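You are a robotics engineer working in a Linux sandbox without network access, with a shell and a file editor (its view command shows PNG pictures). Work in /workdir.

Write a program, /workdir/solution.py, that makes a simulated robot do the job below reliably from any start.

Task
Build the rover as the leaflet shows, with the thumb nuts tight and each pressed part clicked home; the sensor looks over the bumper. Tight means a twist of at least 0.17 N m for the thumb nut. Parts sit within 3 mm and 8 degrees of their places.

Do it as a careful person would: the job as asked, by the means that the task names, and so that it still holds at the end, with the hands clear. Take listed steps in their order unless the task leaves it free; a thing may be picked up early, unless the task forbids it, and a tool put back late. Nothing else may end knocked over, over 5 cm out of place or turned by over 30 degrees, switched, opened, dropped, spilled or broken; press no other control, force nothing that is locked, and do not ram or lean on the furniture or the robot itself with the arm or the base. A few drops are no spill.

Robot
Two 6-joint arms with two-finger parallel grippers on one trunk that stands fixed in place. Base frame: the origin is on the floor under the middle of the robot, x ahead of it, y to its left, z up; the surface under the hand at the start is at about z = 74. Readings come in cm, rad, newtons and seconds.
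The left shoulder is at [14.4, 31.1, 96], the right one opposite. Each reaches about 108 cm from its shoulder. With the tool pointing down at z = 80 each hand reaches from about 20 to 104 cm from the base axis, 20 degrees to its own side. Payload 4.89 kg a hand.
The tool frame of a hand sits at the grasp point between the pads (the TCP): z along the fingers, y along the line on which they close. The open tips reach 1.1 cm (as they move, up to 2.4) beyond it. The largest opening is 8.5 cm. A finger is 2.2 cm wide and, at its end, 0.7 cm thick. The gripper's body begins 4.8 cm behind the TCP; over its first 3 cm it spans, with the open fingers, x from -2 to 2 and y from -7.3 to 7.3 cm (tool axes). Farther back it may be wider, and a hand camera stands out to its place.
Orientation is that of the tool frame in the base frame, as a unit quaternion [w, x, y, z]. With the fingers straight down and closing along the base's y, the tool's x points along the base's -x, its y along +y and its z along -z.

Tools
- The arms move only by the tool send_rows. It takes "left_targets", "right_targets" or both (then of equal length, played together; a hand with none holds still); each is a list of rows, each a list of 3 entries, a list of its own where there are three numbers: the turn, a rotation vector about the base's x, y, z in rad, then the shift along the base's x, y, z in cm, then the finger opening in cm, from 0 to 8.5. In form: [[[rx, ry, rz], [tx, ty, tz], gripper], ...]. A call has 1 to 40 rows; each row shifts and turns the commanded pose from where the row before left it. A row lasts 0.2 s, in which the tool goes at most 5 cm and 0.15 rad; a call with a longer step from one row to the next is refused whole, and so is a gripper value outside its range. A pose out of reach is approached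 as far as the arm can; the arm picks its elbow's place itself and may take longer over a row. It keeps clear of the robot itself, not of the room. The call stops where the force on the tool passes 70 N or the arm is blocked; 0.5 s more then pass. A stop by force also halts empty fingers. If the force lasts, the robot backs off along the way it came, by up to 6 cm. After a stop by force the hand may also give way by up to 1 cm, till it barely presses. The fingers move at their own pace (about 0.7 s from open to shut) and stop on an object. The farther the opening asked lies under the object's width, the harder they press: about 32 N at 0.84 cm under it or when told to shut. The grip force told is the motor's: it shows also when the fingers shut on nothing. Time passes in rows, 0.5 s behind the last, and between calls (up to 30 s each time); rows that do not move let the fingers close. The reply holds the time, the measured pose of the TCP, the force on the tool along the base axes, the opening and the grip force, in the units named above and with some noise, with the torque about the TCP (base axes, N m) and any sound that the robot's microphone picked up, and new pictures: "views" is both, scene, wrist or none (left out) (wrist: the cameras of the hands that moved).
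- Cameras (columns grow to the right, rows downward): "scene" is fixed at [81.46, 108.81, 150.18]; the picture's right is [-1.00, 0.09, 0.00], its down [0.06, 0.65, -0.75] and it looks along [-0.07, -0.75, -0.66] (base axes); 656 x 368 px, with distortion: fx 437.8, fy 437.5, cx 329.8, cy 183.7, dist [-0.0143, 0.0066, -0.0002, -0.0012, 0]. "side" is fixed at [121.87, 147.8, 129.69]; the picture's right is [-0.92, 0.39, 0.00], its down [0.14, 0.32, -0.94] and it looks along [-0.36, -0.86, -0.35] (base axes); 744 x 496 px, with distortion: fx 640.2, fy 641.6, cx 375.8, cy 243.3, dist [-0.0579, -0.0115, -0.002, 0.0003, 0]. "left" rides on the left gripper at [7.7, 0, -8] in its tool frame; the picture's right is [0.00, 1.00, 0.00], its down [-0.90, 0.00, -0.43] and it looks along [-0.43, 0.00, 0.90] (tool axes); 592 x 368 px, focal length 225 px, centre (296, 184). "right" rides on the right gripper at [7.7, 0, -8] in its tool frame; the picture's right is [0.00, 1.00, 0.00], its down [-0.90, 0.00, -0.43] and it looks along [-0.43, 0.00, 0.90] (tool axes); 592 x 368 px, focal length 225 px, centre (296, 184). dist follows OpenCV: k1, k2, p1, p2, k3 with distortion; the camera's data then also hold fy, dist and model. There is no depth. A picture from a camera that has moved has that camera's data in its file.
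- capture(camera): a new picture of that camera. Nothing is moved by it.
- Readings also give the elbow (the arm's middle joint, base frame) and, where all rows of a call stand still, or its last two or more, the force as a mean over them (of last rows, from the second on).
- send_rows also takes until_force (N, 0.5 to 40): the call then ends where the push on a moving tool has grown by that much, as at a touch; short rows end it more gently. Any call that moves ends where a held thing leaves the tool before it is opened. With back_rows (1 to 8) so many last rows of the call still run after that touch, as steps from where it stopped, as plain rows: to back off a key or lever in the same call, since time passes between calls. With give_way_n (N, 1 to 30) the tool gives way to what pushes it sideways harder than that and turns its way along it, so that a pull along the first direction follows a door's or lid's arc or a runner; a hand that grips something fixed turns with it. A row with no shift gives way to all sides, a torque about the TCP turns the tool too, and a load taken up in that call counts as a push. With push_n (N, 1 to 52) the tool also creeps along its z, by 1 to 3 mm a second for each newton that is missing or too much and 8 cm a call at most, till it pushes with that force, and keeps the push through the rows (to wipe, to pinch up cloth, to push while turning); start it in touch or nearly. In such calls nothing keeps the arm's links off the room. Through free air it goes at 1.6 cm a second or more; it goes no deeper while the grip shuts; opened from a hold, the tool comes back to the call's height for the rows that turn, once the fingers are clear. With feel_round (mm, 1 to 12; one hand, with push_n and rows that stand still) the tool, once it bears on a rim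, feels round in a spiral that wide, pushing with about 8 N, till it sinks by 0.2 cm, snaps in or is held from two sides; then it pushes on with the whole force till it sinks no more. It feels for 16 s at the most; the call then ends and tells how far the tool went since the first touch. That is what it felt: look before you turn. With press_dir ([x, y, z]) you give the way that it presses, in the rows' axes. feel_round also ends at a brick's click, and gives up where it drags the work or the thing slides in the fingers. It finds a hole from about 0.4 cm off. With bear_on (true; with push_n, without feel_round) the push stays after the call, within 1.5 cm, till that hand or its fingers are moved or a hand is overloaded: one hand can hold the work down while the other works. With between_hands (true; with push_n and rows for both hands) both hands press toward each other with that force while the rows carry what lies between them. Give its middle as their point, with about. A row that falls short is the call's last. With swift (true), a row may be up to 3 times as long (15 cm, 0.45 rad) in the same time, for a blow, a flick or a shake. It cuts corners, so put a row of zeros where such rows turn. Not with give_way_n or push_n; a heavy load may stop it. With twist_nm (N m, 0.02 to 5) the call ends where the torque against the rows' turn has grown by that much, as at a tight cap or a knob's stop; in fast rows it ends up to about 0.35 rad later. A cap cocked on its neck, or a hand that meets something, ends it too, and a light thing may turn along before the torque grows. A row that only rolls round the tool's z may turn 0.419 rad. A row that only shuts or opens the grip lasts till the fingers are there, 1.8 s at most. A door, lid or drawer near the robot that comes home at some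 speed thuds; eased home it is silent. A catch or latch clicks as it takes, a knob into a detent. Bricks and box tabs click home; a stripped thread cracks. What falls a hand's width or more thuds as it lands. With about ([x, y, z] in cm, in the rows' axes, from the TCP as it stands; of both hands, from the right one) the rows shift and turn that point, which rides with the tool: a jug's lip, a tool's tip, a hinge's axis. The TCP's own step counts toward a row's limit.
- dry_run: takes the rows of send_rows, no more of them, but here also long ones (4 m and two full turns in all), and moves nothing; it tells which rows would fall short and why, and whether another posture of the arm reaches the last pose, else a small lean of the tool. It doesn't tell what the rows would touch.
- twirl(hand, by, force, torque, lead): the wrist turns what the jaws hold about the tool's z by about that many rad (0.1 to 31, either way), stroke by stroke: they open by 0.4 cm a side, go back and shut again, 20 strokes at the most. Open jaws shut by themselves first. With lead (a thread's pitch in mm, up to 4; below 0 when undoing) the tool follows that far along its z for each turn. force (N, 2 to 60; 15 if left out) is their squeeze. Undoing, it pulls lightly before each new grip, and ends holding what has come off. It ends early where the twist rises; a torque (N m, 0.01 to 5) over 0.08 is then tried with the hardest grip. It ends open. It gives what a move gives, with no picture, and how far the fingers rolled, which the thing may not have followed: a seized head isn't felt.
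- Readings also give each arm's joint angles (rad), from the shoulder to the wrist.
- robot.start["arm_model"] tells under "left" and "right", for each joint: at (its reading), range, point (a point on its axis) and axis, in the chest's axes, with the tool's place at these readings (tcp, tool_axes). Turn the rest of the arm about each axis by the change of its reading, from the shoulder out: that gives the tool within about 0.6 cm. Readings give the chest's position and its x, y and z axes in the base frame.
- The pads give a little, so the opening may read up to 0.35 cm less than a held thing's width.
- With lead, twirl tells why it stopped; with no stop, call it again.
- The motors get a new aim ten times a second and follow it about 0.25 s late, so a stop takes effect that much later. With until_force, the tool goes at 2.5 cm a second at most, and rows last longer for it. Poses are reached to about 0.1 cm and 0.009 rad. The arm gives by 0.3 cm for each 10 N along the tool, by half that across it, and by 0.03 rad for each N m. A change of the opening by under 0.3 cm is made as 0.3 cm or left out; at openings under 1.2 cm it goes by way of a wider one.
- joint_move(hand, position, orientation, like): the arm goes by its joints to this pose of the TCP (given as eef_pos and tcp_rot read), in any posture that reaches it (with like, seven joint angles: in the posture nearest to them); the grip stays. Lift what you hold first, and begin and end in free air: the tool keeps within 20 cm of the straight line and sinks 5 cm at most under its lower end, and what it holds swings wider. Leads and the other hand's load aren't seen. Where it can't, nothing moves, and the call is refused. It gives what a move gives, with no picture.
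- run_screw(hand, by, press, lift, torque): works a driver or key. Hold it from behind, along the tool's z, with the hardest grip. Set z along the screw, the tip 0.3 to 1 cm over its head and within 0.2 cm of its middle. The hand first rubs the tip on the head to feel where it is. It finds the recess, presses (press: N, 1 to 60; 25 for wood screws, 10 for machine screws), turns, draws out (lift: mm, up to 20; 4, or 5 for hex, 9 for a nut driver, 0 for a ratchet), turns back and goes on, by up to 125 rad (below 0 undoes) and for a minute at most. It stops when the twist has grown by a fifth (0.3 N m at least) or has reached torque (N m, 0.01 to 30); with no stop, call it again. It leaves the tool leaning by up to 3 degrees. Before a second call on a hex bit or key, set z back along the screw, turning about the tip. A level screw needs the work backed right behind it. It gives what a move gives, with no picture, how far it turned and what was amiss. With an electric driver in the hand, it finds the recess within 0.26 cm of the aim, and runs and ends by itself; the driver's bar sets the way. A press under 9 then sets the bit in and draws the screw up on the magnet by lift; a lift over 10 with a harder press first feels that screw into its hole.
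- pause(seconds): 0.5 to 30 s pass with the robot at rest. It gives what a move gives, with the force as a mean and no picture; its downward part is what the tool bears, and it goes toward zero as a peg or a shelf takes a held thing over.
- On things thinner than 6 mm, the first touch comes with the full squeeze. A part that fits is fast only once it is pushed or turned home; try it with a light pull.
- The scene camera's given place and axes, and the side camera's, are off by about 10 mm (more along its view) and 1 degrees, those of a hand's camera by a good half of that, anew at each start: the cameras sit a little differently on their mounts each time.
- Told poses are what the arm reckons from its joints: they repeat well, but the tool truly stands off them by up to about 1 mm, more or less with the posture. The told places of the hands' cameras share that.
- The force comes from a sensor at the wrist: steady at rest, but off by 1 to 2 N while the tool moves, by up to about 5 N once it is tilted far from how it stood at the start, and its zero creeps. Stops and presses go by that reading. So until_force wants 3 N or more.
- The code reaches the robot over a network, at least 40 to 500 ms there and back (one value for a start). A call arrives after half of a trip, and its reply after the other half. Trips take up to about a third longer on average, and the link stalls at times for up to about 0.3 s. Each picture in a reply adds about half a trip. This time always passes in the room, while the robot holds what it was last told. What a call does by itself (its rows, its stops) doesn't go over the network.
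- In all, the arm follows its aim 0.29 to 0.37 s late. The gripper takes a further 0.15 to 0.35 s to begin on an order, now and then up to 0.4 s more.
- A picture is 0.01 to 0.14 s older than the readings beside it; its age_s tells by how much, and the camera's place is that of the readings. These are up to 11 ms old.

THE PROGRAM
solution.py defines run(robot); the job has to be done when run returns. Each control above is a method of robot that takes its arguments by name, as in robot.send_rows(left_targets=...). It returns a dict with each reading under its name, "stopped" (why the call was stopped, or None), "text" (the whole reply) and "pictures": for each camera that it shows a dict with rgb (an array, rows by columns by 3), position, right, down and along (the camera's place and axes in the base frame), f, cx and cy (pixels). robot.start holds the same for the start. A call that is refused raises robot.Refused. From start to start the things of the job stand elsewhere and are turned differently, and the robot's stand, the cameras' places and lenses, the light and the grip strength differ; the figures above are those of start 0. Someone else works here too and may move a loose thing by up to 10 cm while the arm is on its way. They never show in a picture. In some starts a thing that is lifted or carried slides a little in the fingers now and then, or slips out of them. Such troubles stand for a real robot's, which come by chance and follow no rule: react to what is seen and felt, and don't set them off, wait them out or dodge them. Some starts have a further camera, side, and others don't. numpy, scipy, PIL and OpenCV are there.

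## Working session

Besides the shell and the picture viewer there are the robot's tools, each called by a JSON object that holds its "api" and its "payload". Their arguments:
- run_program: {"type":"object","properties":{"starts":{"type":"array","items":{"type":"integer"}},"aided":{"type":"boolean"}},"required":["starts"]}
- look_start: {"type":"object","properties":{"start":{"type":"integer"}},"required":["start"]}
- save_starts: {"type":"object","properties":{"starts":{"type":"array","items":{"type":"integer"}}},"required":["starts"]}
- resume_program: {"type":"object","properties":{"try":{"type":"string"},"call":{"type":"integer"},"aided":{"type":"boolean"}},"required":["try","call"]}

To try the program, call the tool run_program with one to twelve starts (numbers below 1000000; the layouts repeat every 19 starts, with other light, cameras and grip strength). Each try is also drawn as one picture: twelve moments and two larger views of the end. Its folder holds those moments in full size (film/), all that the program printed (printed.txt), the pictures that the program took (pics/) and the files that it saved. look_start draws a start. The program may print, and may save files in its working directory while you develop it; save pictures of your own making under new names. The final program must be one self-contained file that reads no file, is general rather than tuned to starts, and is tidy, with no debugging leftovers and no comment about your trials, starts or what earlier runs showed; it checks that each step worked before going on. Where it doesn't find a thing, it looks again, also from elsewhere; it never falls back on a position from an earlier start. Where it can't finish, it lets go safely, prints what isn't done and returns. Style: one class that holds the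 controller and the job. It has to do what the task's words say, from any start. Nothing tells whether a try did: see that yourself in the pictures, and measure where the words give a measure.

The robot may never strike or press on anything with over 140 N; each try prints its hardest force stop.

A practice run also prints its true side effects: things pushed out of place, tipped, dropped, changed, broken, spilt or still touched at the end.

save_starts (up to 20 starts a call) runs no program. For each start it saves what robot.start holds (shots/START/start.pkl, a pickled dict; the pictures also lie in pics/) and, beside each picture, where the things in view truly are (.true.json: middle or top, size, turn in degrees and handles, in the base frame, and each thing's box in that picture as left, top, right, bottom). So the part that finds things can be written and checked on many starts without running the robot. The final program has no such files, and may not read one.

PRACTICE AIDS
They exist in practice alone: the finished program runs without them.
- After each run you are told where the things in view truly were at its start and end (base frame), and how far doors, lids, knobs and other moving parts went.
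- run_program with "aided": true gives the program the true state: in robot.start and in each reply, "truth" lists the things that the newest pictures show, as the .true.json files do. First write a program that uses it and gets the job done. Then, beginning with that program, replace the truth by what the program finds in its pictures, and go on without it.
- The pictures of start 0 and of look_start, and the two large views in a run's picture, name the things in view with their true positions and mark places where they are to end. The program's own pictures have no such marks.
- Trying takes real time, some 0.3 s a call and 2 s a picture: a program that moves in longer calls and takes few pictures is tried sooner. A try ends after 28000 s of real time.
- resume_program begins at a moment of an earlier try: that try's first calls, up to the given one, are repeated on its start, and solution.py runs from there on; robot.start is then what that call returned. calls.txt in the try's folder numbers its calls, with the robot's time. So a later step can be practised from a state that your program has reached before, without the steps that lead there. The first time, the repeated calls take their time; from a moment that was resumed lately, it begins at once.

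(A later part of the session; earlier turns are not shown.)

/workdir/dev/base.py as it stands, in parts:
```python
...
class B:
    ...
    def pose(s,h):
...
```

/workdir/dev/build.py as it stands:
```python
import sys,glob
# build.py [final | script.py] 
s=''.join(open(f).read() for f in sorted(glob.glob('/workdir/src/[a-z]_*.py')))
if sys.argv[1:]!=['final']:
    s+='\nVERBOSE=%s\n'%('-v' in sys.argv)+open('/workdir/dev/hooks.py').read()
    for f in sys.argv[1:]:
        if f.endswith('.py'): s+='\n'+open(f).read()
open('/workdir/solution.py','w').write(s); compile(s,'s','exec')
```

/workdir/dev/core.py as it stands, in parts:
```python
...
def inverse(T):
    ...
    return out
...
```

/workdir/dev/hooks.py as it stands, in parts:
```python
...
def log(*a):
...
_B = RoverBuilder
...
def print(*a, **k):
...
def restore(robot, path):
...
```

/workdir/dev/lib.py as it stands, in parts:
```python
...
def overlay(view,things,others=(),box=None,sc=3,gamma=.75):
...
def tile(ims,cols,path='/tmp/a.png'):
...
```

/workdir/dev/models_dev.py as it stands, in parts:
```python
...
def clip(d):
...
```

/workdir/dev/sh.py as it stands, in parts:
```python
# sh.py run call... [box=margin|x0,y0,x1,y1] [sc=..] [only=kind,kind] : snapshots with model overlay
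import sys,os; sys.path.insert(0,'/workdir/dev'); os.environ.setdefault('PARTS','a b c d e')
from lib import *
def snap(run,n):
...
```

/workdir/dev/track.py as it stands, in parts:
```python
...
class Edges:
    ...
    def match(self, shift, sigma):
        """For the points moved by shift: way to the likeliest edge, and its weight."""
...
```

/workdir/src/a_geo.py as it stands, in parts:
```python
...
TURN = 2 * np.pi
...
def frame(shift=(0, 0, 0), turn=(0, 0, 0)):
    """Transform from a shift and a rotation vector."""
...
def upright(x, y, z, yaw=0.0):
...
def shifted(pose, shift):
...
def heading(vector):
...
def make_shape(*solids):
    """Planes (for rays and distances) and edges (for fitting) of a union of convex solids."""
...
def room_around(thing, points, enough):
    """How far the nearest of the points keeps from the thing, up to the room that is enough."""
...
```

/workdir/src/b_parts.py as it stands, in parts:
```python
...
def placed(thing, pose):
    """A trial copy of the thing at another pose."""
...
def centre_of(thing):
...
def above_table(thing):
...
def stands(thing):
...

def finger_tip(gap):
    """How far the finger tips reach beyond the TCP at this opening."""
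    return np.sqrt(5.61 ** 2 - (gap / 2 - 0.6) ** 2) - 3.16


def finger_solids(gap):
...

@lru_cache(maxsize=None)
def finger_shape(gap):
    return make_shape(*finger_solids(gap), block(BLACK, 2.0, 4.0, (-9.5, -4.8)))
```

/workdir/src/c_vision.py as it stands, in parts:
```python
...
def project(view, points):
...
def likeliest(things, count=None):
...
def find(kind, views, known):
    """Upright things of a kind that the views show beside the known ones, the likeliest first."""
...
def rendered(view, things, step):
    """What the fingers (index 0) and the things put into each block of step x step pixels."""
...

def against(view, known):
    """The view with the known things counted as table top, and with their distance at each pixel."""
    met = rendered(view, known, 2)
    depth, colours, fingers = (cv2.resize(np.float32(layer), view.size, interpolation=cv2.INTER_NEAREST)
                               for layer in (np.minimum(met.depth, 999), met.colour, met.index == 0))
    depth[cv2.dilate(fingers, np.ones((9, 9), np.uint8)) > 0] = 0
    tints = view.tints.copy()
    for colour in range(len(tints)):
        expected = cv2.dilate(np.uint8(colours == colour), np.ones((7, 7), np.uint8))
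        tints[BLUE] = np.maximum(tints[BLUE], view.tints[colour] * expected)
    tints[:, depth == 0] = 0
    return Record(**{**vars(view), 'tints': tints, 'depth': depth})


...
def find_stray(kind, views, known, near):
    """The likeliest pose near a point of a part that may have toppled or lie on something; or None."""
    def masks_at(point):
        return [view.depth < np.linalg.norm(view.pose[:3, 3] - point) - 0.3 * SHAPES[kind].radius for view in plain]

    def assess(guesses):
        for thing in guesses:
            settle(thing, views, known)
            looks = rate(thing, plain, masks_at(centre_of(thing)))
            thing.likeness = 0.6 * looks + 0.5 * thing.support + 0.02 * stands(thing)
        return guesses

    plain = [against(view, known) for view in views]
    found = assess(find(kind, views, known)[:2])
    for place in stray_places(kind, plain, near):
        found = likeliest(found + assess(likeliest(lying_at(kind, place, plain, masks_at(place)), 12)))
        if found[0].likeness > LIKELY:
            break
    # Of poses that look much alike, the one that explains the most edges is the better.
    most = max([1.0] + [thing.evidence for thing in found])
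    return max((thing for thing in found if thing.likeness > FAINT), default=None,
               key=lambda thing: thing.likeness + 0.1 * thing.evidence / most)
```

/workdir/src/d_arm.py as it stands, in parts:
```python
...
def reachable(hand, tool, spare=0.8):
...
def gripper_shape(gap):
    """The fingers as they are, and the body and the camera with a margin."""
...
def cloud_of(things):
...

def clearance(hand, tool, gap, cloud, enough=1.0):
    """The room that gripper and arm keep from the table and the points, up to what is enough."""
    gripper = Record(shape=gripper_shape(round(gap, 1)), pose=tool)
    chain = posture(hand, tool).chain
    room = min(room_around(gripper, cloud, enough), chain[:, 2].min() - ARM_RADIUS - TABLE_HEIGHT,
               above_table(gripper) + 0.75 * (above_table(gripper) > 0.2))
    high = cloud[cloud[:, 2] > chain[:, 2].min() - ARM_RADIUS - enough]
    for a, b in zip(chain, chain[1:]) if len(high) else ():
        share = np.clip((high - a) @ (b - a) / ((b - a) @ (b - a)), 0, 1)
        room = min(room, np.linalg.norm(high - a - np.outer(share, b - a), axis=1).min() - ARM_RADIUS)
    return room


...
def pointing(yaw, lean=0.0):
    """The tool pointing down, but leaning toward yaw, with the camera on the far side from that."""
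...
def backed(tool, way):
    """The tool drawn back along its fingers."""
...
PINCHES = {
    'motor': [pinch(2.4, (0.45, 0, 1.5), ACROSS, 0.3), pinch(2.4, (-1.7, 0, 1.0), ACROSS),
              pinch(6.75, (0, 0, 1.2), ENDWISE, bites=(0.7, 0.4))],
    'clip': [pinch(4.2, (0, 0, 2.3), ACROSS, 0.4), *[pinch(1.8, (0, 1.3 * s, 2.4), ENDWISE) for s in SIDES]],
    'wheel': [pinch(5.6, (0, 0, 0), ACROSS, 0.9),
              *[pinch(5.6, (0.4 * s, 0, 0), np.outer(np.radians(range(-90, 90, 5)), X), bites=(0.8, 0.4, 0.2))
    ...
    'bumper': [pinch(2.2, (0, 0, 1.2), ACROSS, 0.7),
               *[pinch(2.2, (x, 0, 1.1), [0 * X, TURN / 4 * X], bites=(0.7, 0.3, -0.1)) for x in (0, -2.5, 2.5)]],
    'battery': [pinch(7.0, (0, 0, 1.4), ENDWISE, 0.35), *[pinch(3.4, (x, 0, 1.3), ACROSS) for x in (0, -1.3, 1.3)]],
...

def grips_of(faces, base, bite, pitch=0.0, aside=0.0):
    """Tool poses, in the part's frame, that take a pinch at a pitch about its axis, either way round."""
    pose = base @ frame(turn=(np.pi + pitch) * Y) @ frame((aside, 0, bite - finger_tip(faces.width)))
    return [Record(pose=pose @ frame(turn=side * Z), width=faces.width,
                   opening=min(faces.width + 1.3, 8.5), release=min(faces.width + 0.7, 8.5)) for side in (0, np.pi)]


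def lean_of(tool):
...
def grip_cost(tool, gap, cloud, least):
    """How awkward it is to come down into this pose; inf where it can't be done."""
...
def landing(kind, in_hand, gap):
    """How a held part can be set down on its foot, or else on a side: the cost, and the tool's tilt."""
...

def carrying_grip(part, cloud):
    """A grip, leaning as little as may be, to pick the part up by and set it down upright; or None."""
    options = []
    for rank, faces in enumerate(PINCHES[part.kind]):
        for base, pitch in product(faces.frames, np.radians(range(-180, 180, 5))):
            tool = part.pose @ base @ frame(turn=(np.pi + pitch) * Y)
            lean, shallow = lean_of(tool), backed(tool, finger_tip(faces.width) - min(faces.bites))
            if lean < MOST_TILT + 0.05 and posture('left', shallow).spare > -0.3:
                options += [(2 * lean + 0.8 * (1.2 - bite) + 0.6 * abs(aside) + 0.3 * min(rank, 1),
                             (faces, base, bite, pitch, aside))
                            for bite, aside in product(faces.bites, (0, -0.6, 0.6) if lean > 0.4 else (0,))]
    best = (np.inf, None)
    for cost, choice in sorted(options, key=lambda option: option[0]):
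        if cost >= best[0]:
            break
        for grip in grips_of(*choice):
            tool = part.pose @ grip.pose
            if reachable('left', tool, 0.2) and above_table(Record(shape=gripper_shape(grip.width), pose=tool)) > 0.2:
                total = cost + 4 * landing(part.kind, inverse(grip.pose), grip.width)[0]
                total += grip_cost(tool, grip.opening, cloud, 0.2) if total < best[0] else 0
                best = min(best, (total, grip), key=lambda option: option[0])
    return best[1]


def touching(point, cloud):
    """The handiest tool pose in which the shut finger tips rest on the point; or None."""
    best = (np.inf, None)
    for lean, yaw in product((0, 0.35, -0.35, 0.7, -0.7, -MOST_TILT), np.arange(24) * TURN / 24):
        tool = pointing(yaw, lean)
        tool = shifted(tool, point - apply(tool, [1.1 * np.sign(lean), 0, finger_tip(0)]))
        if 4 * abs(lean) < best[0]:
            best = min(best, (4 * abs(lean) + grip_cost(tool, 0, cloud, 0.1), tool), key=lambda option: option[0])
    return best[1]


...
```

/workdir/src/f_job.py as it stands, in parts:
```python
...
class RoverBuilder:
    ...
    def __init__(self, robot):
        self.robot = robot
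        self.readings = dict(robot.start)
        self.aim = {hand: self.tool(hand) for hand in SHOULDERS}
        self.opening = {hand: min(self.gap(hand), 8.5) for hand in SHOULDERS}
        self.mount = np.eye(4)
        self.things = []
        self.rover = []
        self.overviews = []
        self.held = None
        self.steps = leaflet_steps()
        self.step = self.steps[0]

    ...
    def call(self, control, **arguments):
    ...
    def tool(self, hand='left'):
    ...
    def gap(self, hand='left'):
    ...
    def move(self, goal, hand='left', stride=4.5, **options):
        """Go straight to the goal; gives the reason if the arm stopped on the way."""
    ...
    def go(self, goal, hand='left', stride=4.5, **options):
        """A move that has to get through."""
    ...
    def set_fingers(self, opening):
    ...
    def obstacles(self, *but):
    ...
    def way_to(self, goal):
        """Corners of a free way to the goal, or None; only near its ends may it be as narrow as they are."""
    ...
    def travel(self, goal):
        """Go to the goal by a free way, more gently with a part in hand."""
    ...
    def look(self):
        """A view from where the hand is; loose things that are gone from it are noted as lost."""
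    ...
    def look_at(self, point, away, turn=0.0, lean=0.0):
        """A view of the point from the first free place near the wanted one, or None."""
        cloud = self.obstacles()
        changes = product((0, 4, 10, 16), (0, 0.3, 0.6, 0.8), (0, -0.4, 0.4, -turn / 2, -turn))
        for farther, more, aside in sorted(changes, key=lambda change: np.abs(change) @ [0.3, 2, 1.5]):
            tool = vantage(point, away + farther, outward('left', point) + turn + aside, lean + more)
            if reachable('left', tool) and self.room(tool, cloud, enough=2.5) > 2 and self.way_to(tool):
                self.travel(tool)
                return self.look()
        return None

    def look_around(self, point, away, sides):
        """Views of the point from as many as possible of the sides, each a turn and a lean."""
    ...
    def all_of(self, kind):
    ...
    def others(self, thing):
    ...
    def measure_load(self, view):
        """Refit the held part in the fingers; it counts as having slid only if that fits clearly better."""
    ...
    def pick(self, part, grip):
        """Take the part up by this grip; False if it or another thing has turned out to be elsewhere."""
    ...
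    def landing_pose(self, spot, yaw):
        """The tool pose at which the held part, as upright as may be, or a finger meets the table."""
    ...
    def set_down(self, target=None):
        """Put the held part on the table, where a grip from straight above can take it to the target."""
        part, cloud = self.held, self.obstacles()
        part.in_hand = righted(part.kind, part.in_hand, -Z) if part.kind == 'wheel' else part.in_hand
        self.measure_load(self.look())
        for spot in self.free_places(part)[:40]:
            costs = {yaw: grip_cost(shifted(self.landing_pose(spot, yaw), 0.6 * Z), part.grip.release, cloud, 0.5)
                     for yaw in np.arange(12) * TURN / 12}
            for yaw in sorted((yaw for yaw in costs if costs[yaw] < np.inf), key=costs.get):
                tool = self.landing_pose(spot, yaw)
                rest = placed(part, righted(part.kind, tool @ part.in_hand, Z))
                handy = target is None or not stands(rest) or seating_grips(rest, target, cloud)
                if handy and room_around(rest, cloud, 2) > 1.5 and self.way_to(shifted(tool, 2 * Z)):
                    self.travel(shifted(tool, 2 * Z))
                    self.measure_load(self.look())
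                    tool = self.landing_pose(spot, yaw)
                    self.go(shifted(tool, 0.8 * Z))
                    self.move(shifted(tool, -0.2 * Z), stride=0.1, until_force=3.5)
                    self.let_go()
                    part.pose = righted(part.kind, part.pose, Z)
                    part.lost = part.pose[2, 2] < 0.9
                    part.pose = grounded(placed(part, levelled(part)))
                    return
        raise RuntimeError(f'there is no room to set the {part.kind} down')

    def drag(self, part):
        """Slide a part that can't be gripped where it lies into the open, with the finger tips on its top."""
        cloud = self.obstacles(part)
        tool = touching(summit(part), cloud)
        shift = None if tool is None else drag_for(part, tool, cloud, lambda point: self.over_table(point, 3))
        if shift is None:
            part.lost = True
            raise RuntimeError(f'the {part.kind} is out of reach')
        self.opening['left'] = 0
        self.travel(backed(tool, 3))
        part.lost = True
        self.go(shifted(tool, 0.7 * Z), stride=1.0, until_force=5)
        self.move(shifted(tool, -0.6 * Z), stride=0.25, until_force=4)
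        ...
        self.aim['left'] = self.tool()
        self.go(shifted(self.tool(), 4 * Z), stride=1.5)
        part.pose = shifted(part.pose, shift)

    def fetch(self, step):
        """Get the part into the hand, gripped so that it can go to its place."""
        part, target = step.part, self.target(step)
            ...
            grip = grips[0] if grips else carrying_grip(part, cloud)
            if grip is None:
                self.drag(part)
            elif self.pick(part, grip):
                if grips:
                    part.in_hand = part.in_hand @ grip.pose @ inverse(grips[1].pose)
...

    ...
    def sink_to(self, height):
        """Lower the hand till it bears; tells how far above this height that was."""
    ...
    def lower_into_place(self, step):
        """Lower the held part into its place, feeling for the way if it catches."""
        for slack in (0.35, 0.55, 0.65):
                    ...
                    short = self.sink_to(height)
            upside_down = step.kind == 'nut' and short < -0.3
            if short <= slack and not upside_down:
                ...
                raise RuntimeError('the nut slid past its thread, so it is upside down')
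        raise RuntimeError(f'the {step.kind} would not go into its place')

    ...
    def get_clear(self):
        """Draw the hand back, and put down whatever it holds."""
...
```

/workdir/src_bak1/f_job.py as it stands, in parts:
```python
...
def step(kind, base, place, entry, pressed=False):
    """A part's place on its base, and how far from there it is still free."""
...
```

```bash
cd /workdir && for r in 40 157 143 150; do echo "-- $r"; dev/ev 028_start$r 06 11 | grep -v "slipped\|^ ==" ; done
```

```text
-- 40
 pick bumper at [81. 52.2 74.] up1.0 w2.2 lean0
#311 INJECT bumper at [80.6 51.4 87.6] tilt 0.8 speed 2
#341 FOUND bumper [86.2 52.0 75.1] up[-0. -0. 1.] like0.9 TRUE [86.3, 52.1, 75.1] tilt 180
#341 pick bumper at [86.2 52.0 74.] up1.0 w2.2 lean0
1.1 1.1 1.0 1.1 1.1 1.0 1.0 1.0 0.9 #372 the bumper would not go into its place.
#385 SETDOWN bumper [76.9 43.5 75.1] lost False lean 1
#397 SITS bumper False sup0.0 d [-0.1 -0.1 -0.0] r[-0.1 0.1 -0.] fast False
#415 FOUND bumper [76.9 43.4 75.1] up[-0. 0. 1.] like0.9 TRUE [76.9, 43.5, 75.1] tilt 180
#415 pick bumper at [76.9 43.4 74.] up1.0 w2.2 lean0
-- 157
 pick bumper at [86.4 53.0 74.] up1.0 w2.2 lean0
#444 INJECT bumper at [85.9 52.2 81.4] tilt 0.3 speed 4
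#477 FOUND bumper [86.3 52.6 75.1] up[-0. -0. 1.] like0.9 TRUE [86.3, 52.7, 75.1] tilt 0
#477 pick bumper at [86.3 52.6 74.] up1.0 w2.2 lean0
1.7 1.7 1.6 1.7 1.7 1.7 1.7 1.7 1.7 #510 the bumper would not go into its place.
#524 SETDOWN bumper [86.0 46.4 75.1] lost False lean 0
#536 SITS bumper False sup0.0 d [-0.2 -0.0 -0.1] r[0.1 0.3 -0.2] fast False
#554 FOUND bumper [86.0 46.4 75.1] up[0. 0. 1.] like0.9 TRUE [86.0, 46.5, 75.1] tilt 0
#554 pick bumper at [86.0 46.4 74.] up1.0 w2.2 lean0
-- 143
 pick bumper at [93.9 61. 74.] up1.0 w2.2 lean0
#232 INJECT bumper at [91.3 57.5 83.2] tilt 0.8 speed 2
#264 FOUND bumper [89.6 65.0 75.1] up[0. 1. -0.0] like0.6 TRUE [89.6, 65.1, 75.1] tilt 90
#264 pick bumper at [90.5 64.5 75.1] up-0.0 w2.2 lean10
#273 SETDOWN bumper [86. 46.4 75.1] lost True lean 60
#295 FOUND bumper [86.9 47.2 75.1] up[0. -1. 0.] like0.9 TRUE [86.9, 47.3, 75.1] tilt 90
#295 pick bumper at [87.9 47.6 75.1] up0.0 w2.2 lean10
#306 SETDOWN bumper [85.9 46.4 75.1] lost True lean 60
#329 FOUND bumper [87.1 46.9 75.1] up[-0. -1. -0.] like0.9 TRUE [87.1, 47.0, 75.1] tilt 90
-- 150
 pick bumper at [84.4 54.3 74.] up1.0 w2.2 lean0
#241 INJECT bumper at [84.7 43.8 81.2] tilt 0.5 speed 3
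#263 SITS bumper False sup0.1 d [0.0 -0.1 -0.0] r[-0.2 -0. -0.] fast False
#281 FOUND bumper [85.8 44.8 75.1] up[-0. -1. -0.0] like0.8 TRUE [85.9, 44.7, 75.1] tilt 90
#281 pick bumper at [86.5 43.9 75.1] up-0.0 w2.2 lean10
#292 SETDOWN bumper [85.8 43.5 75.1] lost True lean 60
#314 FOUND bumper [87.4 42.2 75.1] up[0. 1. -0.0] like0.8 TRUE [87.4, 42.2, 75.1] tilt 90
#314 pick bumper at [88.2 41.5 75.1] up-0.0 w2.2 lean10
#325 SETDOWN bumper [85.9 43.4 75.1] lost True lean 60
```

```bash
cd /workdir && echo "-- 46"; dev/ev 028_start46 09 16 | grep -v "slipped\|^ =="; echo "-- 157";  dev/ev 028_start157 05 9 | grep -v "slipped\|^ ==";  echo "-- 51";  dev/ev 028_start51 15 12 | grep -v "slipped\|^ =="; cat > dev/crop.py <<'E'
# crop.py run:call:x,y,z ... [r=cm] : raw crops about points
import sys,os; sys.path.insert(0,'/workdir/dev'); os.environ['PARTS']='a b c d'
from lib import *
from sh import snap
o=dict(a.split('=') for a in sys.argv[1:] if '=' in a); ims=[]
for a in [a for a in sys.argv[1:] if '=' not in a]:
    run,n,p=a.split(':'); p=np.array(eval(p),float); v,ts,held=snap(run,n)
    h=int(min(float(o.get('r',7))*v.focal/np.linalg.norm(v.pose[:3,3]-p),183)); c=np.clip(project(v,p),h,v.size-h).astype(int)
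    im=overlay(v,[],[],(c[0]-h,c[1]-h,c[0]+h,c[1]+h),int(o.get('sc',300))); cv2.putText(im,f'{run[-5:]}:{n}',(4,14),0,.5,(0,255,255),1); ims.append(im)
tile(ims,int(o.get('cols',4)))
E
grep -B12 "FOUND bumper" runs/028_start40/log.txt | grep look | head -3 | tr '\n' ' '; grep -B12 "FOUND bumper" runs/028_start150/log.txt | grep look | head -3 | tr '\n' ' '
```

```text
-- 46
 pick spacer at [65.3 37.2 74.] up1.0 w1.6 lean0
#297 INJECT spacer at [73.4 36.0 88.1] tilt 1.4 speed 7
#317 SITS spacer False sup0.0 d [0.0 -0.1 -0.0] r[0.1 0. -0.] fast False
#335 FOUND spacer [89.2 2.2 75.9] up[0.1 0.2 0.9] like0.6 TRUE [88.0, 38.3, 77.3] tilt 0
#335 pick spacer at [89.5 2.6 74.2] up0.9 w1.6 lean40
#432 FOUND spacer [89.5 0.0 77.1] up[0.7 -0. 0.6] like0.6 TRUE [88.0, 38.3, 77.3] tilt 0
#432 pick spacer at [89.3 1.3 75.9] up0.6 w1.6 lean22
#432 the hand has no free way.
#455 FOUND controller [52.8 12.0 75.0] up[-0. -0. 1.] like0.9 
#477 FOUND spacer [91.9 -3.2 74.8] up[1. -0. 0.0] like0.5 TRUE [88.0, 38.3, 77.3] tilt 0
#477 DRAG spacer [91.9 -3.2 74.8]
#477 the hand has no free way.
#569 FOUND spacer [103.6 20.4 76.3] up[-0. 0. 1.] like0.8 TRUE [88.0, 38.3, 77.3] tilt 0
#569 DRAG spacer [103.6 20.4 76.3]
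-- 157
 pick wheel at [112.5 56.2 77.6] up1.0 w5.6 lean45
#418 SETDOWN wheel [88.8 43.4 76.8] lost False lean 34
#418 pick wheel at [88.8 43.4 76.8] up1.0 w5.6 lean0
#436 SITS wheel True sup0.7 d [0.1 -0.0 -0.0] r[-0.5 0.6 0.2] fast False
#442 SITS wheel True sup0.5 d [-0.0 -0.0 0.0] r[-0.1 1. -0.4] fast True
#442 == 06_bumper after call 442
#442 pick bumper at [86.4 53.0 74.] up1.0 w2.2 lean0
#444 INJECT bumper at [85.9 52.2 81.4] tilt 0.3 speed 4
-- 51
 pick sensor at [47.0 0.3 74.] up1.0 w4.2 lean0
#601 FOUND sensor [50.6 6.4 75.0] up[0.0 1. 0.] like0.5 
#601 pick sensor at [49.8 7.6 75.3] up0.0 w4.2 lean15
#612 SETDOWN sensor [70.8 7.3 75.4] lost False lean 61
#612 pick sensor at [70.8 7.5 74.] up1.0 w4.2 lean0
#618 pick sensor at [70.8 8.3 74.] up1.0 w4.2 lean0
0.8 0.8 0.8 0.8 0.8 0.8 0.8 0.8 0.8 #651 the sensor would not go into its place.
#664 SETDOWN sensor [70.9 37.4 75.4] lost False lean 0
#676 SITS sensor False sup0.0 d [-0. -0.2 -0.0] r[0.1 -0. 0.1] fast False
#706 FOUND sensor [70.9 37.7 75.4] up[0. -0. -1.] like0.4 
  #333 look   #337 look   #341 look   #273 look   #277 look   #281 look 
```

```bash
cd /workdir && python3 dev/crop.py 028_start40:{333,337,341}:86.2,52,75.1 028_start150:{273,277,281}:85.8,44.8,75.1 028_start46:{335:89.2,2.2,76,569:103.6,20.4,76.3} r=7.5; dev/ev 028_start157 04 9 | grep -v "slipped\|^ =="
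```

```text
 pick wheel at [108.8 52.0 77.6] up1.0 w5.6 lean38
#275 SETDOWN wheel [89.0 43.4 76.8] lost False lean 35
#275 pick wheel at [89.0 43.4 76.8] up1.0 w5.6 lean0
#281 INJECT wheel at [81.7 34.6 86.4] tilt 0.5 speed 1
#312 FOUND wheel [78.9 36.8 76.4] up[-1. -0. 0.0] like0.7 TRUE [78.9, 36.9, 76.3] tilt 180
#312 DRAG wheel [78.9 36.8 76.4]
#312 the wheel is out of reach.Traceback (most recent call last):
  File "/workdir/dev/crop.py", line 8, in <module>
    h=int(min(float(o.get('r',7))*v.focal/np.linalg.norm(v.pose[:3,3]-p),183)); c=np.clip(project(v,p),h,v.size-h).astype(int)
                                                                                          ~~~~~~~^^^^^
  File "src", line 418, in project
  File "src", line 40, in apply
ValueError: matmul: Input operand 0 does not have enough dimensions (has 0, gufunc core with signature (n?,k),(k,m?)->(n?,m?) requires 1)
```

View /tmp/a.png

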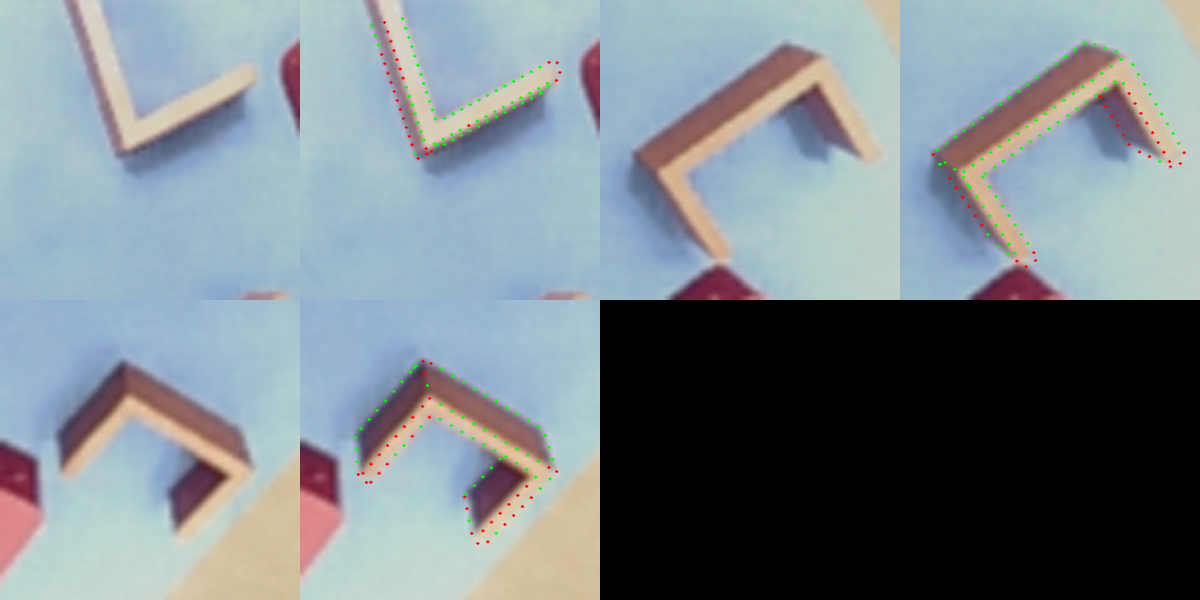

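```bash
cd /workdir && python3 dev/crop.py 028_start40:{333,337,341}:86.2,52,75.1 028_start150:{273,277,281}:85.8,44.8,75.1 028_start46:569:103.6,20.4,76.3 028_start157:312:78.9,36.8,76.4 r=7.5 sc=250
```

```text
(no output)
```

View /tmp/a.png

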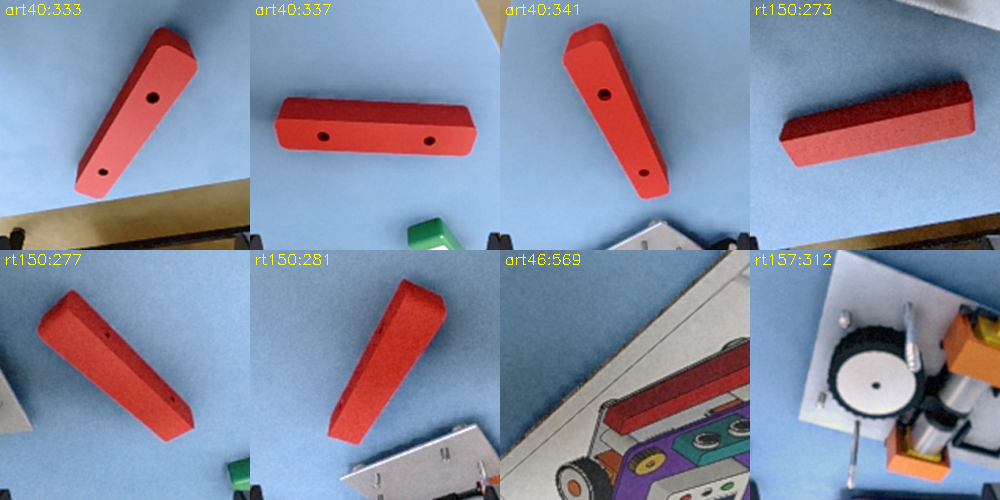

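```bash
cd /workdir && python3 - <<'E'
p='src/f_job.py'; s=open(p).read()
old=s[s.index("            upside_down = step.kind == 'nut'"):s.index("        raise RuntimeError(f'the {step.kind} would not go into its place')")]
new='''            if short <= slack:
                return
            lift = seat + step.entry + 0.5 - self.tool()[2, 3]
            if self.move(shifted(self.aim['left'], lift * Z), stride=0.25, until_force=5):
                self.sink_to(height)
                return
'''
s=s.replace(old,new)
s=s.replace('''"""Lower the held part into its place, feeling for the way if it catches."""''','''"""Lower the held part into its place, feeling for the way if it catches; one that sticks is left there."""''')
open(p,'w').write(s)
E
cat > dev/roll.py <<'E'
def run(robot):
    global MOST_TILT
    b = restore(robot, '028_start150/state_06_bumper.pkl'); b.aim['left'] = b.tool(); b.opening['left'] = min(b.gap(), 8.5)
    part = b.all_of('bumper')[0]; b.step = b.steps[0]; b.step.part = part; part.pose = upright(85.8, 44.8, 74)
    def tell(tag):
        b.call('capture', camera='left'); t = [x for x in b.readings['truth'] if x['name'] == 'bumper']
        log(' ROLL', tag, t and (t[0]['centre'], t[0]['tilt']), 'F', np.round(b.readings['left_contact_force'], 1), 'z', b.tool()[2, 3])
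    def let_go(self):
        tell(f'down a={b.tool()[:3, 2]} inhand={centre_of(placed(part, part.in_hand))}')
        self.held = None; part.pose = self.tool() @ part.in_hand
        self.set_fingers(V['open']); tell('open')
        T = self.tool(); d = -T[:3, 2] * ([1, 1, 0] if V['level'] else 1)
        self.go(shifted(T, 0.7 * d), stride=0.2); tell('back')
        self.go(shifted(T, 2 * d), stride=0.3); self.go(backed(self.tool(), 3), stride=1.5); tell('away')
    _B.let_go = let_go
    for V in (dict(bite=-.1, tilt=1.05, open=2.9, level=0), dict(bite=-.5, tilt=1.05, open=2.9, level=0), dict(bite=-.5, tilt=1.05, open=2.9, level=1), dict(bite=-.1, tilt=1.05, open=2.9, level=1), dict(bite=-.5, tilt=.97, open=3.4, level=0)):
        MOST_TILT = V['tilt']; log(' ROLL', V)
        for f in PINCHES['bumper'][1:]: f.bites = (V['bite'],)
        try:
            views = b.look_around(centre_of(part), 20, ((0, 0), (1.3, .2)))
            part.pose = find('bumper', views, b.others(part))[0].pose @ frame(1.1 * Z, TURN / 4 * X) @ frame(-1.1 * Z); part.lost = False
            g = carrying_grip(part, b.obstacles(part))
            if b.pick(part, g): b.set_down()
            part.lost = False
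        except RuntimeError as e: log(' ROLL', e); b.get_clear()
E
python3 dev/build.py dev/roll.py; sed -n 279,283p runs/028_start150/calls.txt | cut -c1-100
```

```text
279 520.3 s send_rows
280 521.4 s send_rows
281 521.6 s capture
282 535.6 s send_rows
283 535.9 s capture
```

{"api": "resume_program", "payload": {"try": "028_start150", "call": 281, "aided": true}}

```text
start 150: the program ran to its end; ended at 685 s after 115 calls; force stops 0; side effects: none; picture: runs/029_start150/film.png
truly, at the start (base frame, cm): rover chassis middle [86.6, 28.3, 77.4], turned -168.0 degrees; gear motor middle [98.7, 45.3, 75.2], turned 41.0 degrees; gear motor middle [102.3, 40.6, 75.2], turned 20.0 degrees; rover battery middle [97.7, 56.3, 75.1], turned -152.0 degrees; spacer middle [69.0, 32.4, 75.8], turned -139.0 degrees; spacer middle [63.0, 31.6, 75.8], turned -105.0 degrees; spacer middle [54.2, 24.1, 75.8], turned -135.0 degrees; rover deck middle [69.1, 19.8, 76.3], turned -137.0 degrees; motor clip middle [91.9, 53.0, 75.5], turned -136.0 degrees; rover wheel middle [112.9, 54.5, 77.6], turned -66.0 degrees; motor clip middle [81.1, 45.1, 75.5], turned -125.0 degrees; rover wheel middle [107.7, 52.5, 77.6], turned -66.0 degrees; bumper middle [84.5, 54.2, 75.1], turned -150.0 degrees; thumb nut middle [50.5, 19.8, 74.6], turned -152.0 degrees; thumb nut middle [45.3, 16.1, 74.6], turned -137.0 degrees; thumb nut middle [41.7, 6.1, 74.6], turned -154.0 degrees
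truly, at the end (base frame, cm): rover chassis middle [86.6, 28.4, 77.4], turned -168.0 degrees; gear motor middle [90.5, 29.5, 76.8], turned 102.0 degrees; gear motor middle [82.5, 28.0, 76.8], turned 11.0 degrees; rover battery middle [97.7, 56.3, 75.1], turned -152.0 degrees; spacer middle [69.0, 32.4, 75.8], turned -139.0 degrees; spacer middle [63.0, 31.6, 75.8], turned -105.0 degrees; spacer middle [54.2, 24.1, 75.8], turned -135.0 degrees; rover deck middle [69.1, 19.8, 76.3], turned -137.0 degrees; motor clip middle [82.1, 27.8, 77.0], turned -168.0 degrees; rover wheel middle [93.5, 30.2, 76.8], turned -78.0 degrees; motor clip middle [90.9, 29.6, 77.0], turned -168.0 degrees; rover wheel middle [79.5, 27.3, 76.8], turned -78.0 degrees; bumper middle [85.7, 43.9, 75.1], turned -151.0 degrees; thumb nut middle [50.5, 19.8, 74.6], turned -152.0 degrees; thumb nut middle [45.3, 16.1, 74.6], turned -137.0 degrees; thumb nut middle [41.7, 6.1, 74.6], turned -154.0 degrees
```

```bash
cd /workdir; grep -E "ROLL|pick" runs/029*/log.txt | sed -E 's/  */ /g; s/ ROLL //' | cut -c1-170
```

```text
{'bite': -0.1, 'tilt': 1.05, 'open': 2.9, 'level': 0}
 pick bumper at [85.13 45.61 75.1 ] up0.00 w2.2 lean5 spare8.8 roll-0.5
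down a=[ 0.43 -0.75 -0.5 ] inhand=[ 2.58 -0.01 2.7 ] ([86.1, 43.3, 75.7], 30) F [ 0.5 0.7 -0.4] z 76.97
open ([86.9, 42.2, 75.1], 90) F [0.4 0.1 1.1] z 76.99
back ([86.9, 42.2, 75.1], 90) F [ 0.2 -0.9 -1.7] z 77.38
away ([86.9, 42.2, 75.1], 90) F [ 0. 0. -1.6] z 79.46
{'bite': -0.5, 'tilt': 1.05, 'open': 2.9, 'level': 0}
 pick bumper at [86.25 43.23 75.1 ] up0.00 w2.2 lean0 spare9.6 roll-0.4
down a=[ 0.44 -0.75 -0.5 ] inhand=[ 2.63 -0.03 2.87] ([86.1, 43.5, 75.5], 31) F [ 0.9 0.6 -0.9] z 76.9
open ([86.0, 43.6, 75.5], 27) F [-0.7 -0.2 0.4] z 76.94
back ([85.8, 44.1, 75.1], 0) F [ 0.8 -0.2 -1.7] z 77.28
away ([85.8, 44.1, 75.1], 0) F [-0.4 0.6 -1.5] z 79.45
{'bite': -0.5, 'tilt': 1.05, 'open': 2.9, 'level': 1}
 pick bumper at [85.15 45.18 75.1 ] up0.00 w2.2 lean0 spare10.6 roll-0.3
down a=[ 0.44 -0.75 -0.5 ] inhand=[ 2.46 -0.02 2.94] ([86.0, 43.4, 75.5], 60) F [-0.5 0.7 -0.3] z 76.93
open ([85.9, 43.5, 75.5], 64) F [-0.1 -0.5 1.9] z 76.98
back ([85.7, 44.0, 75.1], 90) F [1.1 0.2 0.8] z 77.03
away ([85.7, 44.0, 75.1], 90) F [ 0.4 0. -0.5] z 78.48
{'bite': -0.1, 'tilt': 1.05, 'open': 2.9, 'level': 1}
 pick bumper at [85.05 45.05 75.1 ] up-0.00 w2.2 lean5 spare8.5 roll-0.3
down a=[ 0.44 -0.75 -0.5 ] inhand=[ 2.51 -0.01 2.68] ([86.1, 43.4, 75.7], 150) F [1.3 0.5 0.7] z 77.03
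open ([87.0, 42.2, 75.1], 90) F [0.9 0.7 1.7] z 77.04
back ([87.0, 42.2, 75.1], 90) F [-0.4 -0.1 0. ] z 77.05
away ([87.0, 42.2, 75.1], 90) F [ 0.7 -0.4 -1.6] z 78.39
{'bite': -0.5, 'tilt': 0.97, 'open': 3.4, 'level': 0}
 pick bumper at [86.29 43.23 75.1 ] up0.00 w2.2 lean0 spare9.5 roll-0.4
down a=[ 0.41 -0.72 -0.56] inhand=[2.5 0.01 2.96] ([86.1, 43.3, 75.5], 146) F [-0.1 0.4 1.2] z 77.13
open ([85.9, 43.6, 75.4], 157) F [-0.1 -0.6 0.7] z 77.08
back ([85.7, 43.9, 75.1], 180) F [ 0.2 0.2 -1.8] z 77.49
away ([85.7, 43.9, 75.1], 180) F [ 0.2 0.5 -1. ] z 80.1
```

```bash
cd /workdir && python3 - <<'E'
p='src/d_arm.py'; s=open(p).read()
s=s.replace("bites=(0.7, 0.3, -0.1))","bites=(0.7, -0.5))")
s=s.replace('''def grips_of(faces, base, bite, pitch=0.0, aside=0.0):
    """Tool poses, in the part's frame, that take a pinch at a pitch about its axis, either way round."""''','''def grips_of(faces, base, bite, pitch=0.0, aside=0.0, play=1.3):
    """Tool poses, in the part's frame, that take a pinch at a pitch about its axis, either way round."""''')
s=s.replace("opening=min(faces.width + 1.3, 8.5)","opening=min(faces.width + play, 8.5)")
s=s.replace('''def carrying_grip(part, cloud):
    """A grip, leaning as little as may be, to pick the part up by and set it down upright; or None."""''','''def carrying_grip(part, cloud, play=1.3, least=0.2):
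    """A grip, leaning as little as may be, to pick the part up by and set it down upright; or None."""''')
s=s.replace("(faces, base, bite, pitch, aside))","(faces, base, bite, pitch, aside, play))")
s=s.replace("grip_cost(tool, grip.opening, cloud, 0.2) if","grip_cost(tool, grip.opening, cloud, least) if")
open(p,'w').write(s)
p='src/c_vision.py'; s=open(p).read()
old=s[s.index("def against(view, known):"):s.index("    tints = view.tints.copy()")]
new='''def against(view, known):
    """The view with the known things counted as table top and their distances noted, blind at fingers and leaflet."""
    met = rendered(view, known, 2)
    blind = np.isin(met.index, [0] + [k + 1 for k, thing in enumerate(known) if thing.kind == 'leaflet'])
    depth, colours, blind = (cv2.resize(np.float32(layer), view.size, interpolation=cv2.INTER_NEAREST)
                             for layer in (np.minimum(met.depth, 999), met.colour, blind))
    depth[cv2.dilate(blind, np.ones((9, 9), np.uint8)) > 0] = 0
'''
s=s.replace(old,new)
s=s.replace('''            thing.likeness = 0.6 * looks + 0.5 * thing.support + 0.02 * stands(thing)
''','''            floats = above_table(thing) > 0.3 and room_around(thing, cloud, 1) > 0.6
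            thing.likeness = 0.6 * looks + 0.5 * thing.support - 0.2 * floats
''')
s=s.replace("    plain = [against(view, known) for view in views]\n    found = assess","    plain = [against(view, known) for view in views]\n    cloud = cloud_of([thing for thing in known if thing.kind != 'leaflet'])\n    found = assess")
open(p,'w').write(s)
# surface and cloud_of belong with the parts
p='src/d_arm.py'; s=open(p).read()
blk=s[s.index("@lru_cache(maxsize=None)\ndef surface"):s.index("def clearance(")]
open(p,'w').write(s.replace(blk,''))
p='src/b_parts.py'; s=open(p).read()
open(p,'w').write(s.replace("def finger_tip(gap):",blk+"def finger_tip(gap):"))
E
cat > dev/rank.py <<'E'
import sys,os,re; sys.path.insert(0,'/workdir/dev'); os.environ['PARTS']='a b c d'
from lib import *
from sh import snap
G=find_stray.__globals__; s0=G['settle']; seen=[]
def s1(t,*a): s0(t,*a); seen.append(t)
G['settle']=s1; done=[]; count={}
for f in sorted(glob.glob('/workdir/runs/028*/log.txt')):
    run=f.split('/')[-2]; looks=[]; last=None
    for l in open(f):
        if m:=re.match(r'  #(\d+) look',l): looks.append(int(m[1]))
        if m:=re.match(r' STRAY \w+ near \[(.*?)\] views(\d)',l): last=np.array(m[1].split(),float),looks[-int(m[2]):]
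        if m:=re.match(r' LOST (\w+) \[(.*?)\]',l): count[m[1]+'at']=np.array(m[2].split(),float)
        if (m:=re.match(r' FOUND (\w+) \[(.*?)\] up\[(.*?)\].*?(tilt (\d+))?$',l.strip('\n').rstrip())) and m[1] in sys.argv[1:]:
            kind=m[1]; key=(run,kind,m[5] or np.round(np.array(m[3].split(),float)).tolist())
            if key in done: continue
            done.append(key); S=[snap(run,n) for n in last[1]]; ts=S[0][1]
            part=min([t for t in ts if t.kind==kind],key=lambda t:np.linalg.norm(t.pose[:3,3]-count[kind+'at']))
            seen.clear(); r=find_stray(kind,[s[0] for s in S],[t for t in ts if t is not part],last[0])
            cls={}
            for t in likeliest(seen):
                u=t.pose[2,:3].round(); c='U' if u[2]>0 else 'D' if u[2]<0 else 'S%d'%(np.degrees(heading(t.pose[:3,2]))//180)
                if t.likeness>max(x.likeness for x in seen)-.15: cls.setdefault(c,t)
            print(run[9:],kind,last[1][-1],'tilt',m[5],'|',' '.join(f'{c} {t.likeness:.2f}/{t.evidence:.0f}' for c,t in cls.items()),flush=True)
E
export OMP_NUM_THREADS=1 MALLOC_TRIM_THRESHOLD_=1000000000 MALLOC_MMAP_THRESHOLD_=1000000000; timeout 570 python3 dev/rank.py bumper nut sensor deck controller battery
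```

```text
143 bumper 264 tilt 90 | S0 0.68/156 U 0.65/118
143 battery 1621 tilt 0 | D 0.35/4 U 0.35/0 S-1 0.24/0
143 battery 1700 tilt 180 | D 0.66/38
143 battery 1731 tilt 90 | S-1 0.64/73
143 battery 1780 tilt 10 | D 0.51/89
143 battery 1912 tilt 23 | U 0.66/191 D 0.53/71
143 deck 2024 tilt 0 | U 0.80/471 D 0.79/266
143 sensor 2164 tilt None | S-1 0.66/118
143 controller 2250 tilt None | U 0.81/303
150 bumper 281 tilt 90 | S0 0.89/223 S-1 0.87/226 U 0.84/176
150 bumper 831 tilt 0 | U 0.79/194 S0 0.72/137 S-1 0.68/135
150 battery 917 tilt 0 | U 0.82/271
150 deck 1025 tilt 23 | U 0.84/497 D 0.83/340
150 deck 1057 tilt 22 | U 0.83/485 D 0.83/335
150 sensor 1221 tilt None | S0 0.61/63 S-1 0.60/64
157 bumper 477 tilt 0 | U 0.90/230 S0 0.83/170 S-1 0.82/169 D 0.79/219
157 deck 894 tilt 9 | U 0.72/387 D 0.63/96
16 battery 429 tilt 90 | S-1 0.55/76 D 0.44/12
16 battery 453 tilt 180 | D 0.75/90
16 sensor 717 tilt None | S-1 0.71/161
17 battery 752 tilt 0 | U 0.81/324
17 sensor 963 tilt None | U 0.77/128 D 0.65/70
17 sensor 992 tilt None | S-1 0.72/148
18 controller 482 tilt None | U 0.88/390
40 bumper 341 tilt 180 | U 0.95/265 D 0.94/298 S-1 0.86/206 S0 0.85/205
40 bumper 489 tilt None | U 0.88/219 D 0.87/261 S0 0.82/165 S-1 0.79/162
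40 battery 656 tilt 0 | U 0.82/282
40 battery 733 tilt 90 | S0 0.76/123
40 sensor 1155 tilt None | S-1 0.78/93 S0 0.77/92
40 sensor 1239 tilt None | D 0.74/98 U 0.61/74
40 sensor 1271 tilt None | S-1 0.69/80 S0 0.55/44
46 controller 455 tilt None | U 0.88/369
49 bumper 3140 tilt 0 | U 0.74/158 S0 0.69/105 S-1 0.66/105 D 0.60/61
49 deck 3284 tilt 7 | U 0.57/49
50 battery 334 tilt 0 | U 0.81/334
51 sensor 601 tilt None | S-1 0.58/57 S0 0.54/55
51 sensor 693 tilt None | D 0.43/56 U 0.36/30
51 sensor 737 tilt None | S-1 0.47/54 S0 0.40/32
51 sensor 785 tilt None | U 0.49/52 D 0.48/37
52 nut 575 tilt 0 | U 0.92/89
```

```bash
cd /workdir && python3 - <<'E'
p='src/c_vision.py'; s=open(p).read()
s=s.replace("thing.likeness + 0.1 * thing.evidence / most","thing.likeness + 0.3 * thing.evidence / most")
open(p,'w').write(s)
p='src/f_job.py'; s=open(p).read()
s=s.replace('''        """Slide a part that can't be gripped where it lies into the open, with the finger tips on its top."""''','''        """Slide a part into the open with the finger tips on its top; False if there is no way to."""''')
s=s.replace('''        if shift is None:
            part.lost = True
            raise RuntimeError(f'the {part.kind} is out of reach')
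''','''        if shift is None:
            return False
''')
s=s.replace('''        part.pose = shifted(part.pose, shift)

''','''        part.pose = shifted(part.pose, shift)
        return True

''')
s=s.replace('''            if grip is None:
                self.drag(part)
            elif self.pick(part, grip):
''','''            if grip is None and self.drag(part):
                continue
            grip = grip or carrying_grip(part, cloud, play=0.5, least=0.02)
            if grip is None:
                part.lost = True
                raise RuntimeError(f'the {part.kind} is out of reach')
            if self.pick(part, grip):
''')
s=s.replace('''                if handy and room_around(rest, cloud, 2) > 1.5 and self.way_to(shifted(tool, 2 * Z)):
                    self.travel(shifted(tool, 2 * Z))
                    self.measure_load(self.look())
                    tool = self.landing_pose(spot, yaw)
                    self.go(shifted(tool, 0.8 * Z))
                    self.move(shifted(tool, -0.2 * Z), stride=0.1, until_force=3.5)
                    self.let_go()
''','''                if handy and room_around(rest, cloud, 2) > 1.5 and self.way_to(shifted(tool, 5 * Z)):
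                    self.travel(shifted(tool, 5 * Z))
                    self.measure_load(self.look())
                    tool = self.landing_pose(spot, yaw)
                    self.blocked.append(spot)
                    self.go(shifted(tool, 0.8 * Z), stride=0.5, until_force=8)
                    self.blocked.pop()
                    self.move(shifted(tool, -0.2 * Z), stride=0.1, until_force=3.5)
                    self.let_go()
''')
s=s.replace("        cloud = self.obstacles()\n        spots = [spot for spot","        cloud = np.vstack([self.obstacles(), *self.blocked])\n        spots = [spot for spot")
s=s.replace("        self.overviews = []\n","        self.overviews = []\n        self.blocked = []\n")
open(p,'w').write(s)
E
cat > /tmp/t.py <<'E'
import sys,os; os.environ['PARTS']='a b c d f'; sys.path.insert(0,'/workdir/dev')
from lib import *
from sh import snap
v,ts,_=snap('028_start157',312); S=[snap('028_start157',n)[0] for n in map(int,sys.argv[1:])]
part=max([t for t in ts if t.kind=='wheel'],key=lambda t:t.pose[2,3]); known=[t for t in ts if t is not part]
r=find_stray('wheel',S,known,np.array([78.9,36.8,76.4])); part.pose=r.pose; cloud=cloud_of(known)
for a in ((),(.5,.02)):
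    t0=time.time(); g=carrying_grip(part,cloud,*a); print(g and (part.pose@g.pose,lean_of(part.pose@g.pose)),time.time()-t0)
for yaw in range(0,180,10):
    print(yaw,[round(clearance('left',shifted(pointing(np.radians(yaw)),centre_of(part)+(finger_tip(5.6)+.2)*Z),gap,cloud),2) for gap in (6.1,)],end=' ')
E
python3 /tmp/t.py $(grep -B14 "FOUND wheel" runs/028_start157/log.txt | grep look | head -3 | tr -dc '0-9 \n')
```

```text
None 321.20145535469055
(array([[-0.591,  0.685,  0.425, 78.248],
       [ 0.558,  0.728, -0.398, 37.458],
       [-0.582,  0.002, -0.813, 78.124],
       [ 0.   ,  0.   ,  0.   ,  1.   ]]), 0.6215220796974821) 205.10912537574768
0 [np.float64(0.05)] 10 [np.float64(-0.12)] 20 [np.float64(-0.14)] 30 [np.float64(-0.14)] 40 [np.float64(-0.17)] 50 [np.float64(-0.19)] 60 [np.float64(-0.16)] 70 [np.float64(-0.07)] 80 [np.float64(-0.07)] 90 [np.float64(-0.12)] 100 [np.float64(-0.08)] 110 [np.float64(-0.45)] 120 [np.float64(-0.45)] 130 [np.float64(-0.45)] 140 [np.float64(-0.45)] 150 [np.float64(-0.31)] 160 [np.float64(0.05)] 170 [np.float64(0.05)] 
```

```bash
cd /workdir && python3 - <<'E'
p='src/d_arm.py'; s=open(p).read()
old=s[s.index("    best = (np.inf, None)\n    for cost, choice in sorted(options"):s.index("def touching(")]
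new='''    best = (np.inf, None)
    near = cloud[np.linalg.norm(cloud - centre_of(part), axis=1) < part.shape.radius + 2]
    for cost, choice in sorted(options, key=lambda option: option[0]):
        if cost >= best[0]:
            break
        grips = grips_of(*choice)
        tips = Record(shape=tips_shape(grips[0].opening), pose=part.pose @ grips[0].pose)
        for grip in grips if above_table(tips) > 0.2 and room_around(tips, near, 0.3) > least else ():
            tool = part.pose @ grip.pose
            if reachable('left', tool, 0.2) and above_table(Record(shape=gripper_shape(grip.width), pose=tool)) > 0.2:
                total = cost + 4 * landing(part.kind, inverse(grip.pose), grip.width)[0]
                total += grip_cost(tool, grip.opening, cloud, least) if total < best[0] else 0
                best = min(best, (total, grip), key=lambda option: option[0])
    return best[1]


'''
s=s.replace(old,new)
s=s.replace('''def clearance(hand''','''@lru_cache(maxsize=None)
def tips_shape(gap):
    return make_shape(*list(finger_solids(gap))[::4])


def clearance(hand''')
open(p,'w').write(s)
E
sed -i '/^for yaw/,$d' /tmp/t.py; export OMP_NUM_THREADS=1 MALLOC_TRIM_THRESHOLD_=1000000000 MALLOC_MMAP_THRESHOLD_=1000000000; python3 /tmp/t.py $(grep -B14 "FOUND wheel" runs/028_start157/log.txt | grep look | head -3 | tr -dc '0-9 \n') | tr -s ' \n' ' '; echo; for r in 49 17; do echo "-- $r"; dev/ev 028_start$r 02 9 | grep -v "slipped\|^ =="; done; echo "-- 49 spacer";  dev/ev 028_start49 08 40 | grep -A7 "no free way" | head -12
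```

```text
None 6.37891960144043 (array([[-0.591, 0.685, 0.425, 78.248], [ 0.558, 0.728, -0.398, 37.458], [-0.582, 0.002, -0.813, 78.124], [ 0. , 0. , 0. , 1. ]]), 0.6215220796974821) 46.08958625793457 
-- 49
 pick clip at [81.6 44.8 74.] up1.0 w4.2 lean0
0.0 #90 SITS clip True sup0.5 d [0.0 -0. -0.1] r[0.4 -0.3 0.1] fast True
#90 == 03_clip after call 90
#90 pick clip at [84.5 50.4 74.] up1.0 w4.2 lean0
#94 INJECT clip at [83.6 42.1 86.6] tilt 1.0 speed 10
#165 FOUND clip [87.5 8.8 75.8] up[-0.8 0.1 0.5] like0.4 TRUE [88.9, 32.4, 77.0] tilt 0
#165 DRAG clip [87.5 8.8 75.8]
-- 17
 pick clip at [91.9 52.9 74.] up1.0 w4.2 lean0
0.0 #227 SITS clip True sup0.6 d [0.0 -0. 0.0] r[-0. 0.5 -0.2] fast True
#227 == 03_clip after call 227
#227 DRAG clip [93.1 6.8 75.5]
#227 the clip is out of reach.
#324 FOUND clip [93.1 6.9 75.6] up[-0.8 0.0 0.4] like0.5 TRUE [90.9, 29.6, 77.0] tilt 0
#324 DRAG clip [93.1 6.9 75.6]
#324 the clip is out of reach.
-- 49 spacer
```

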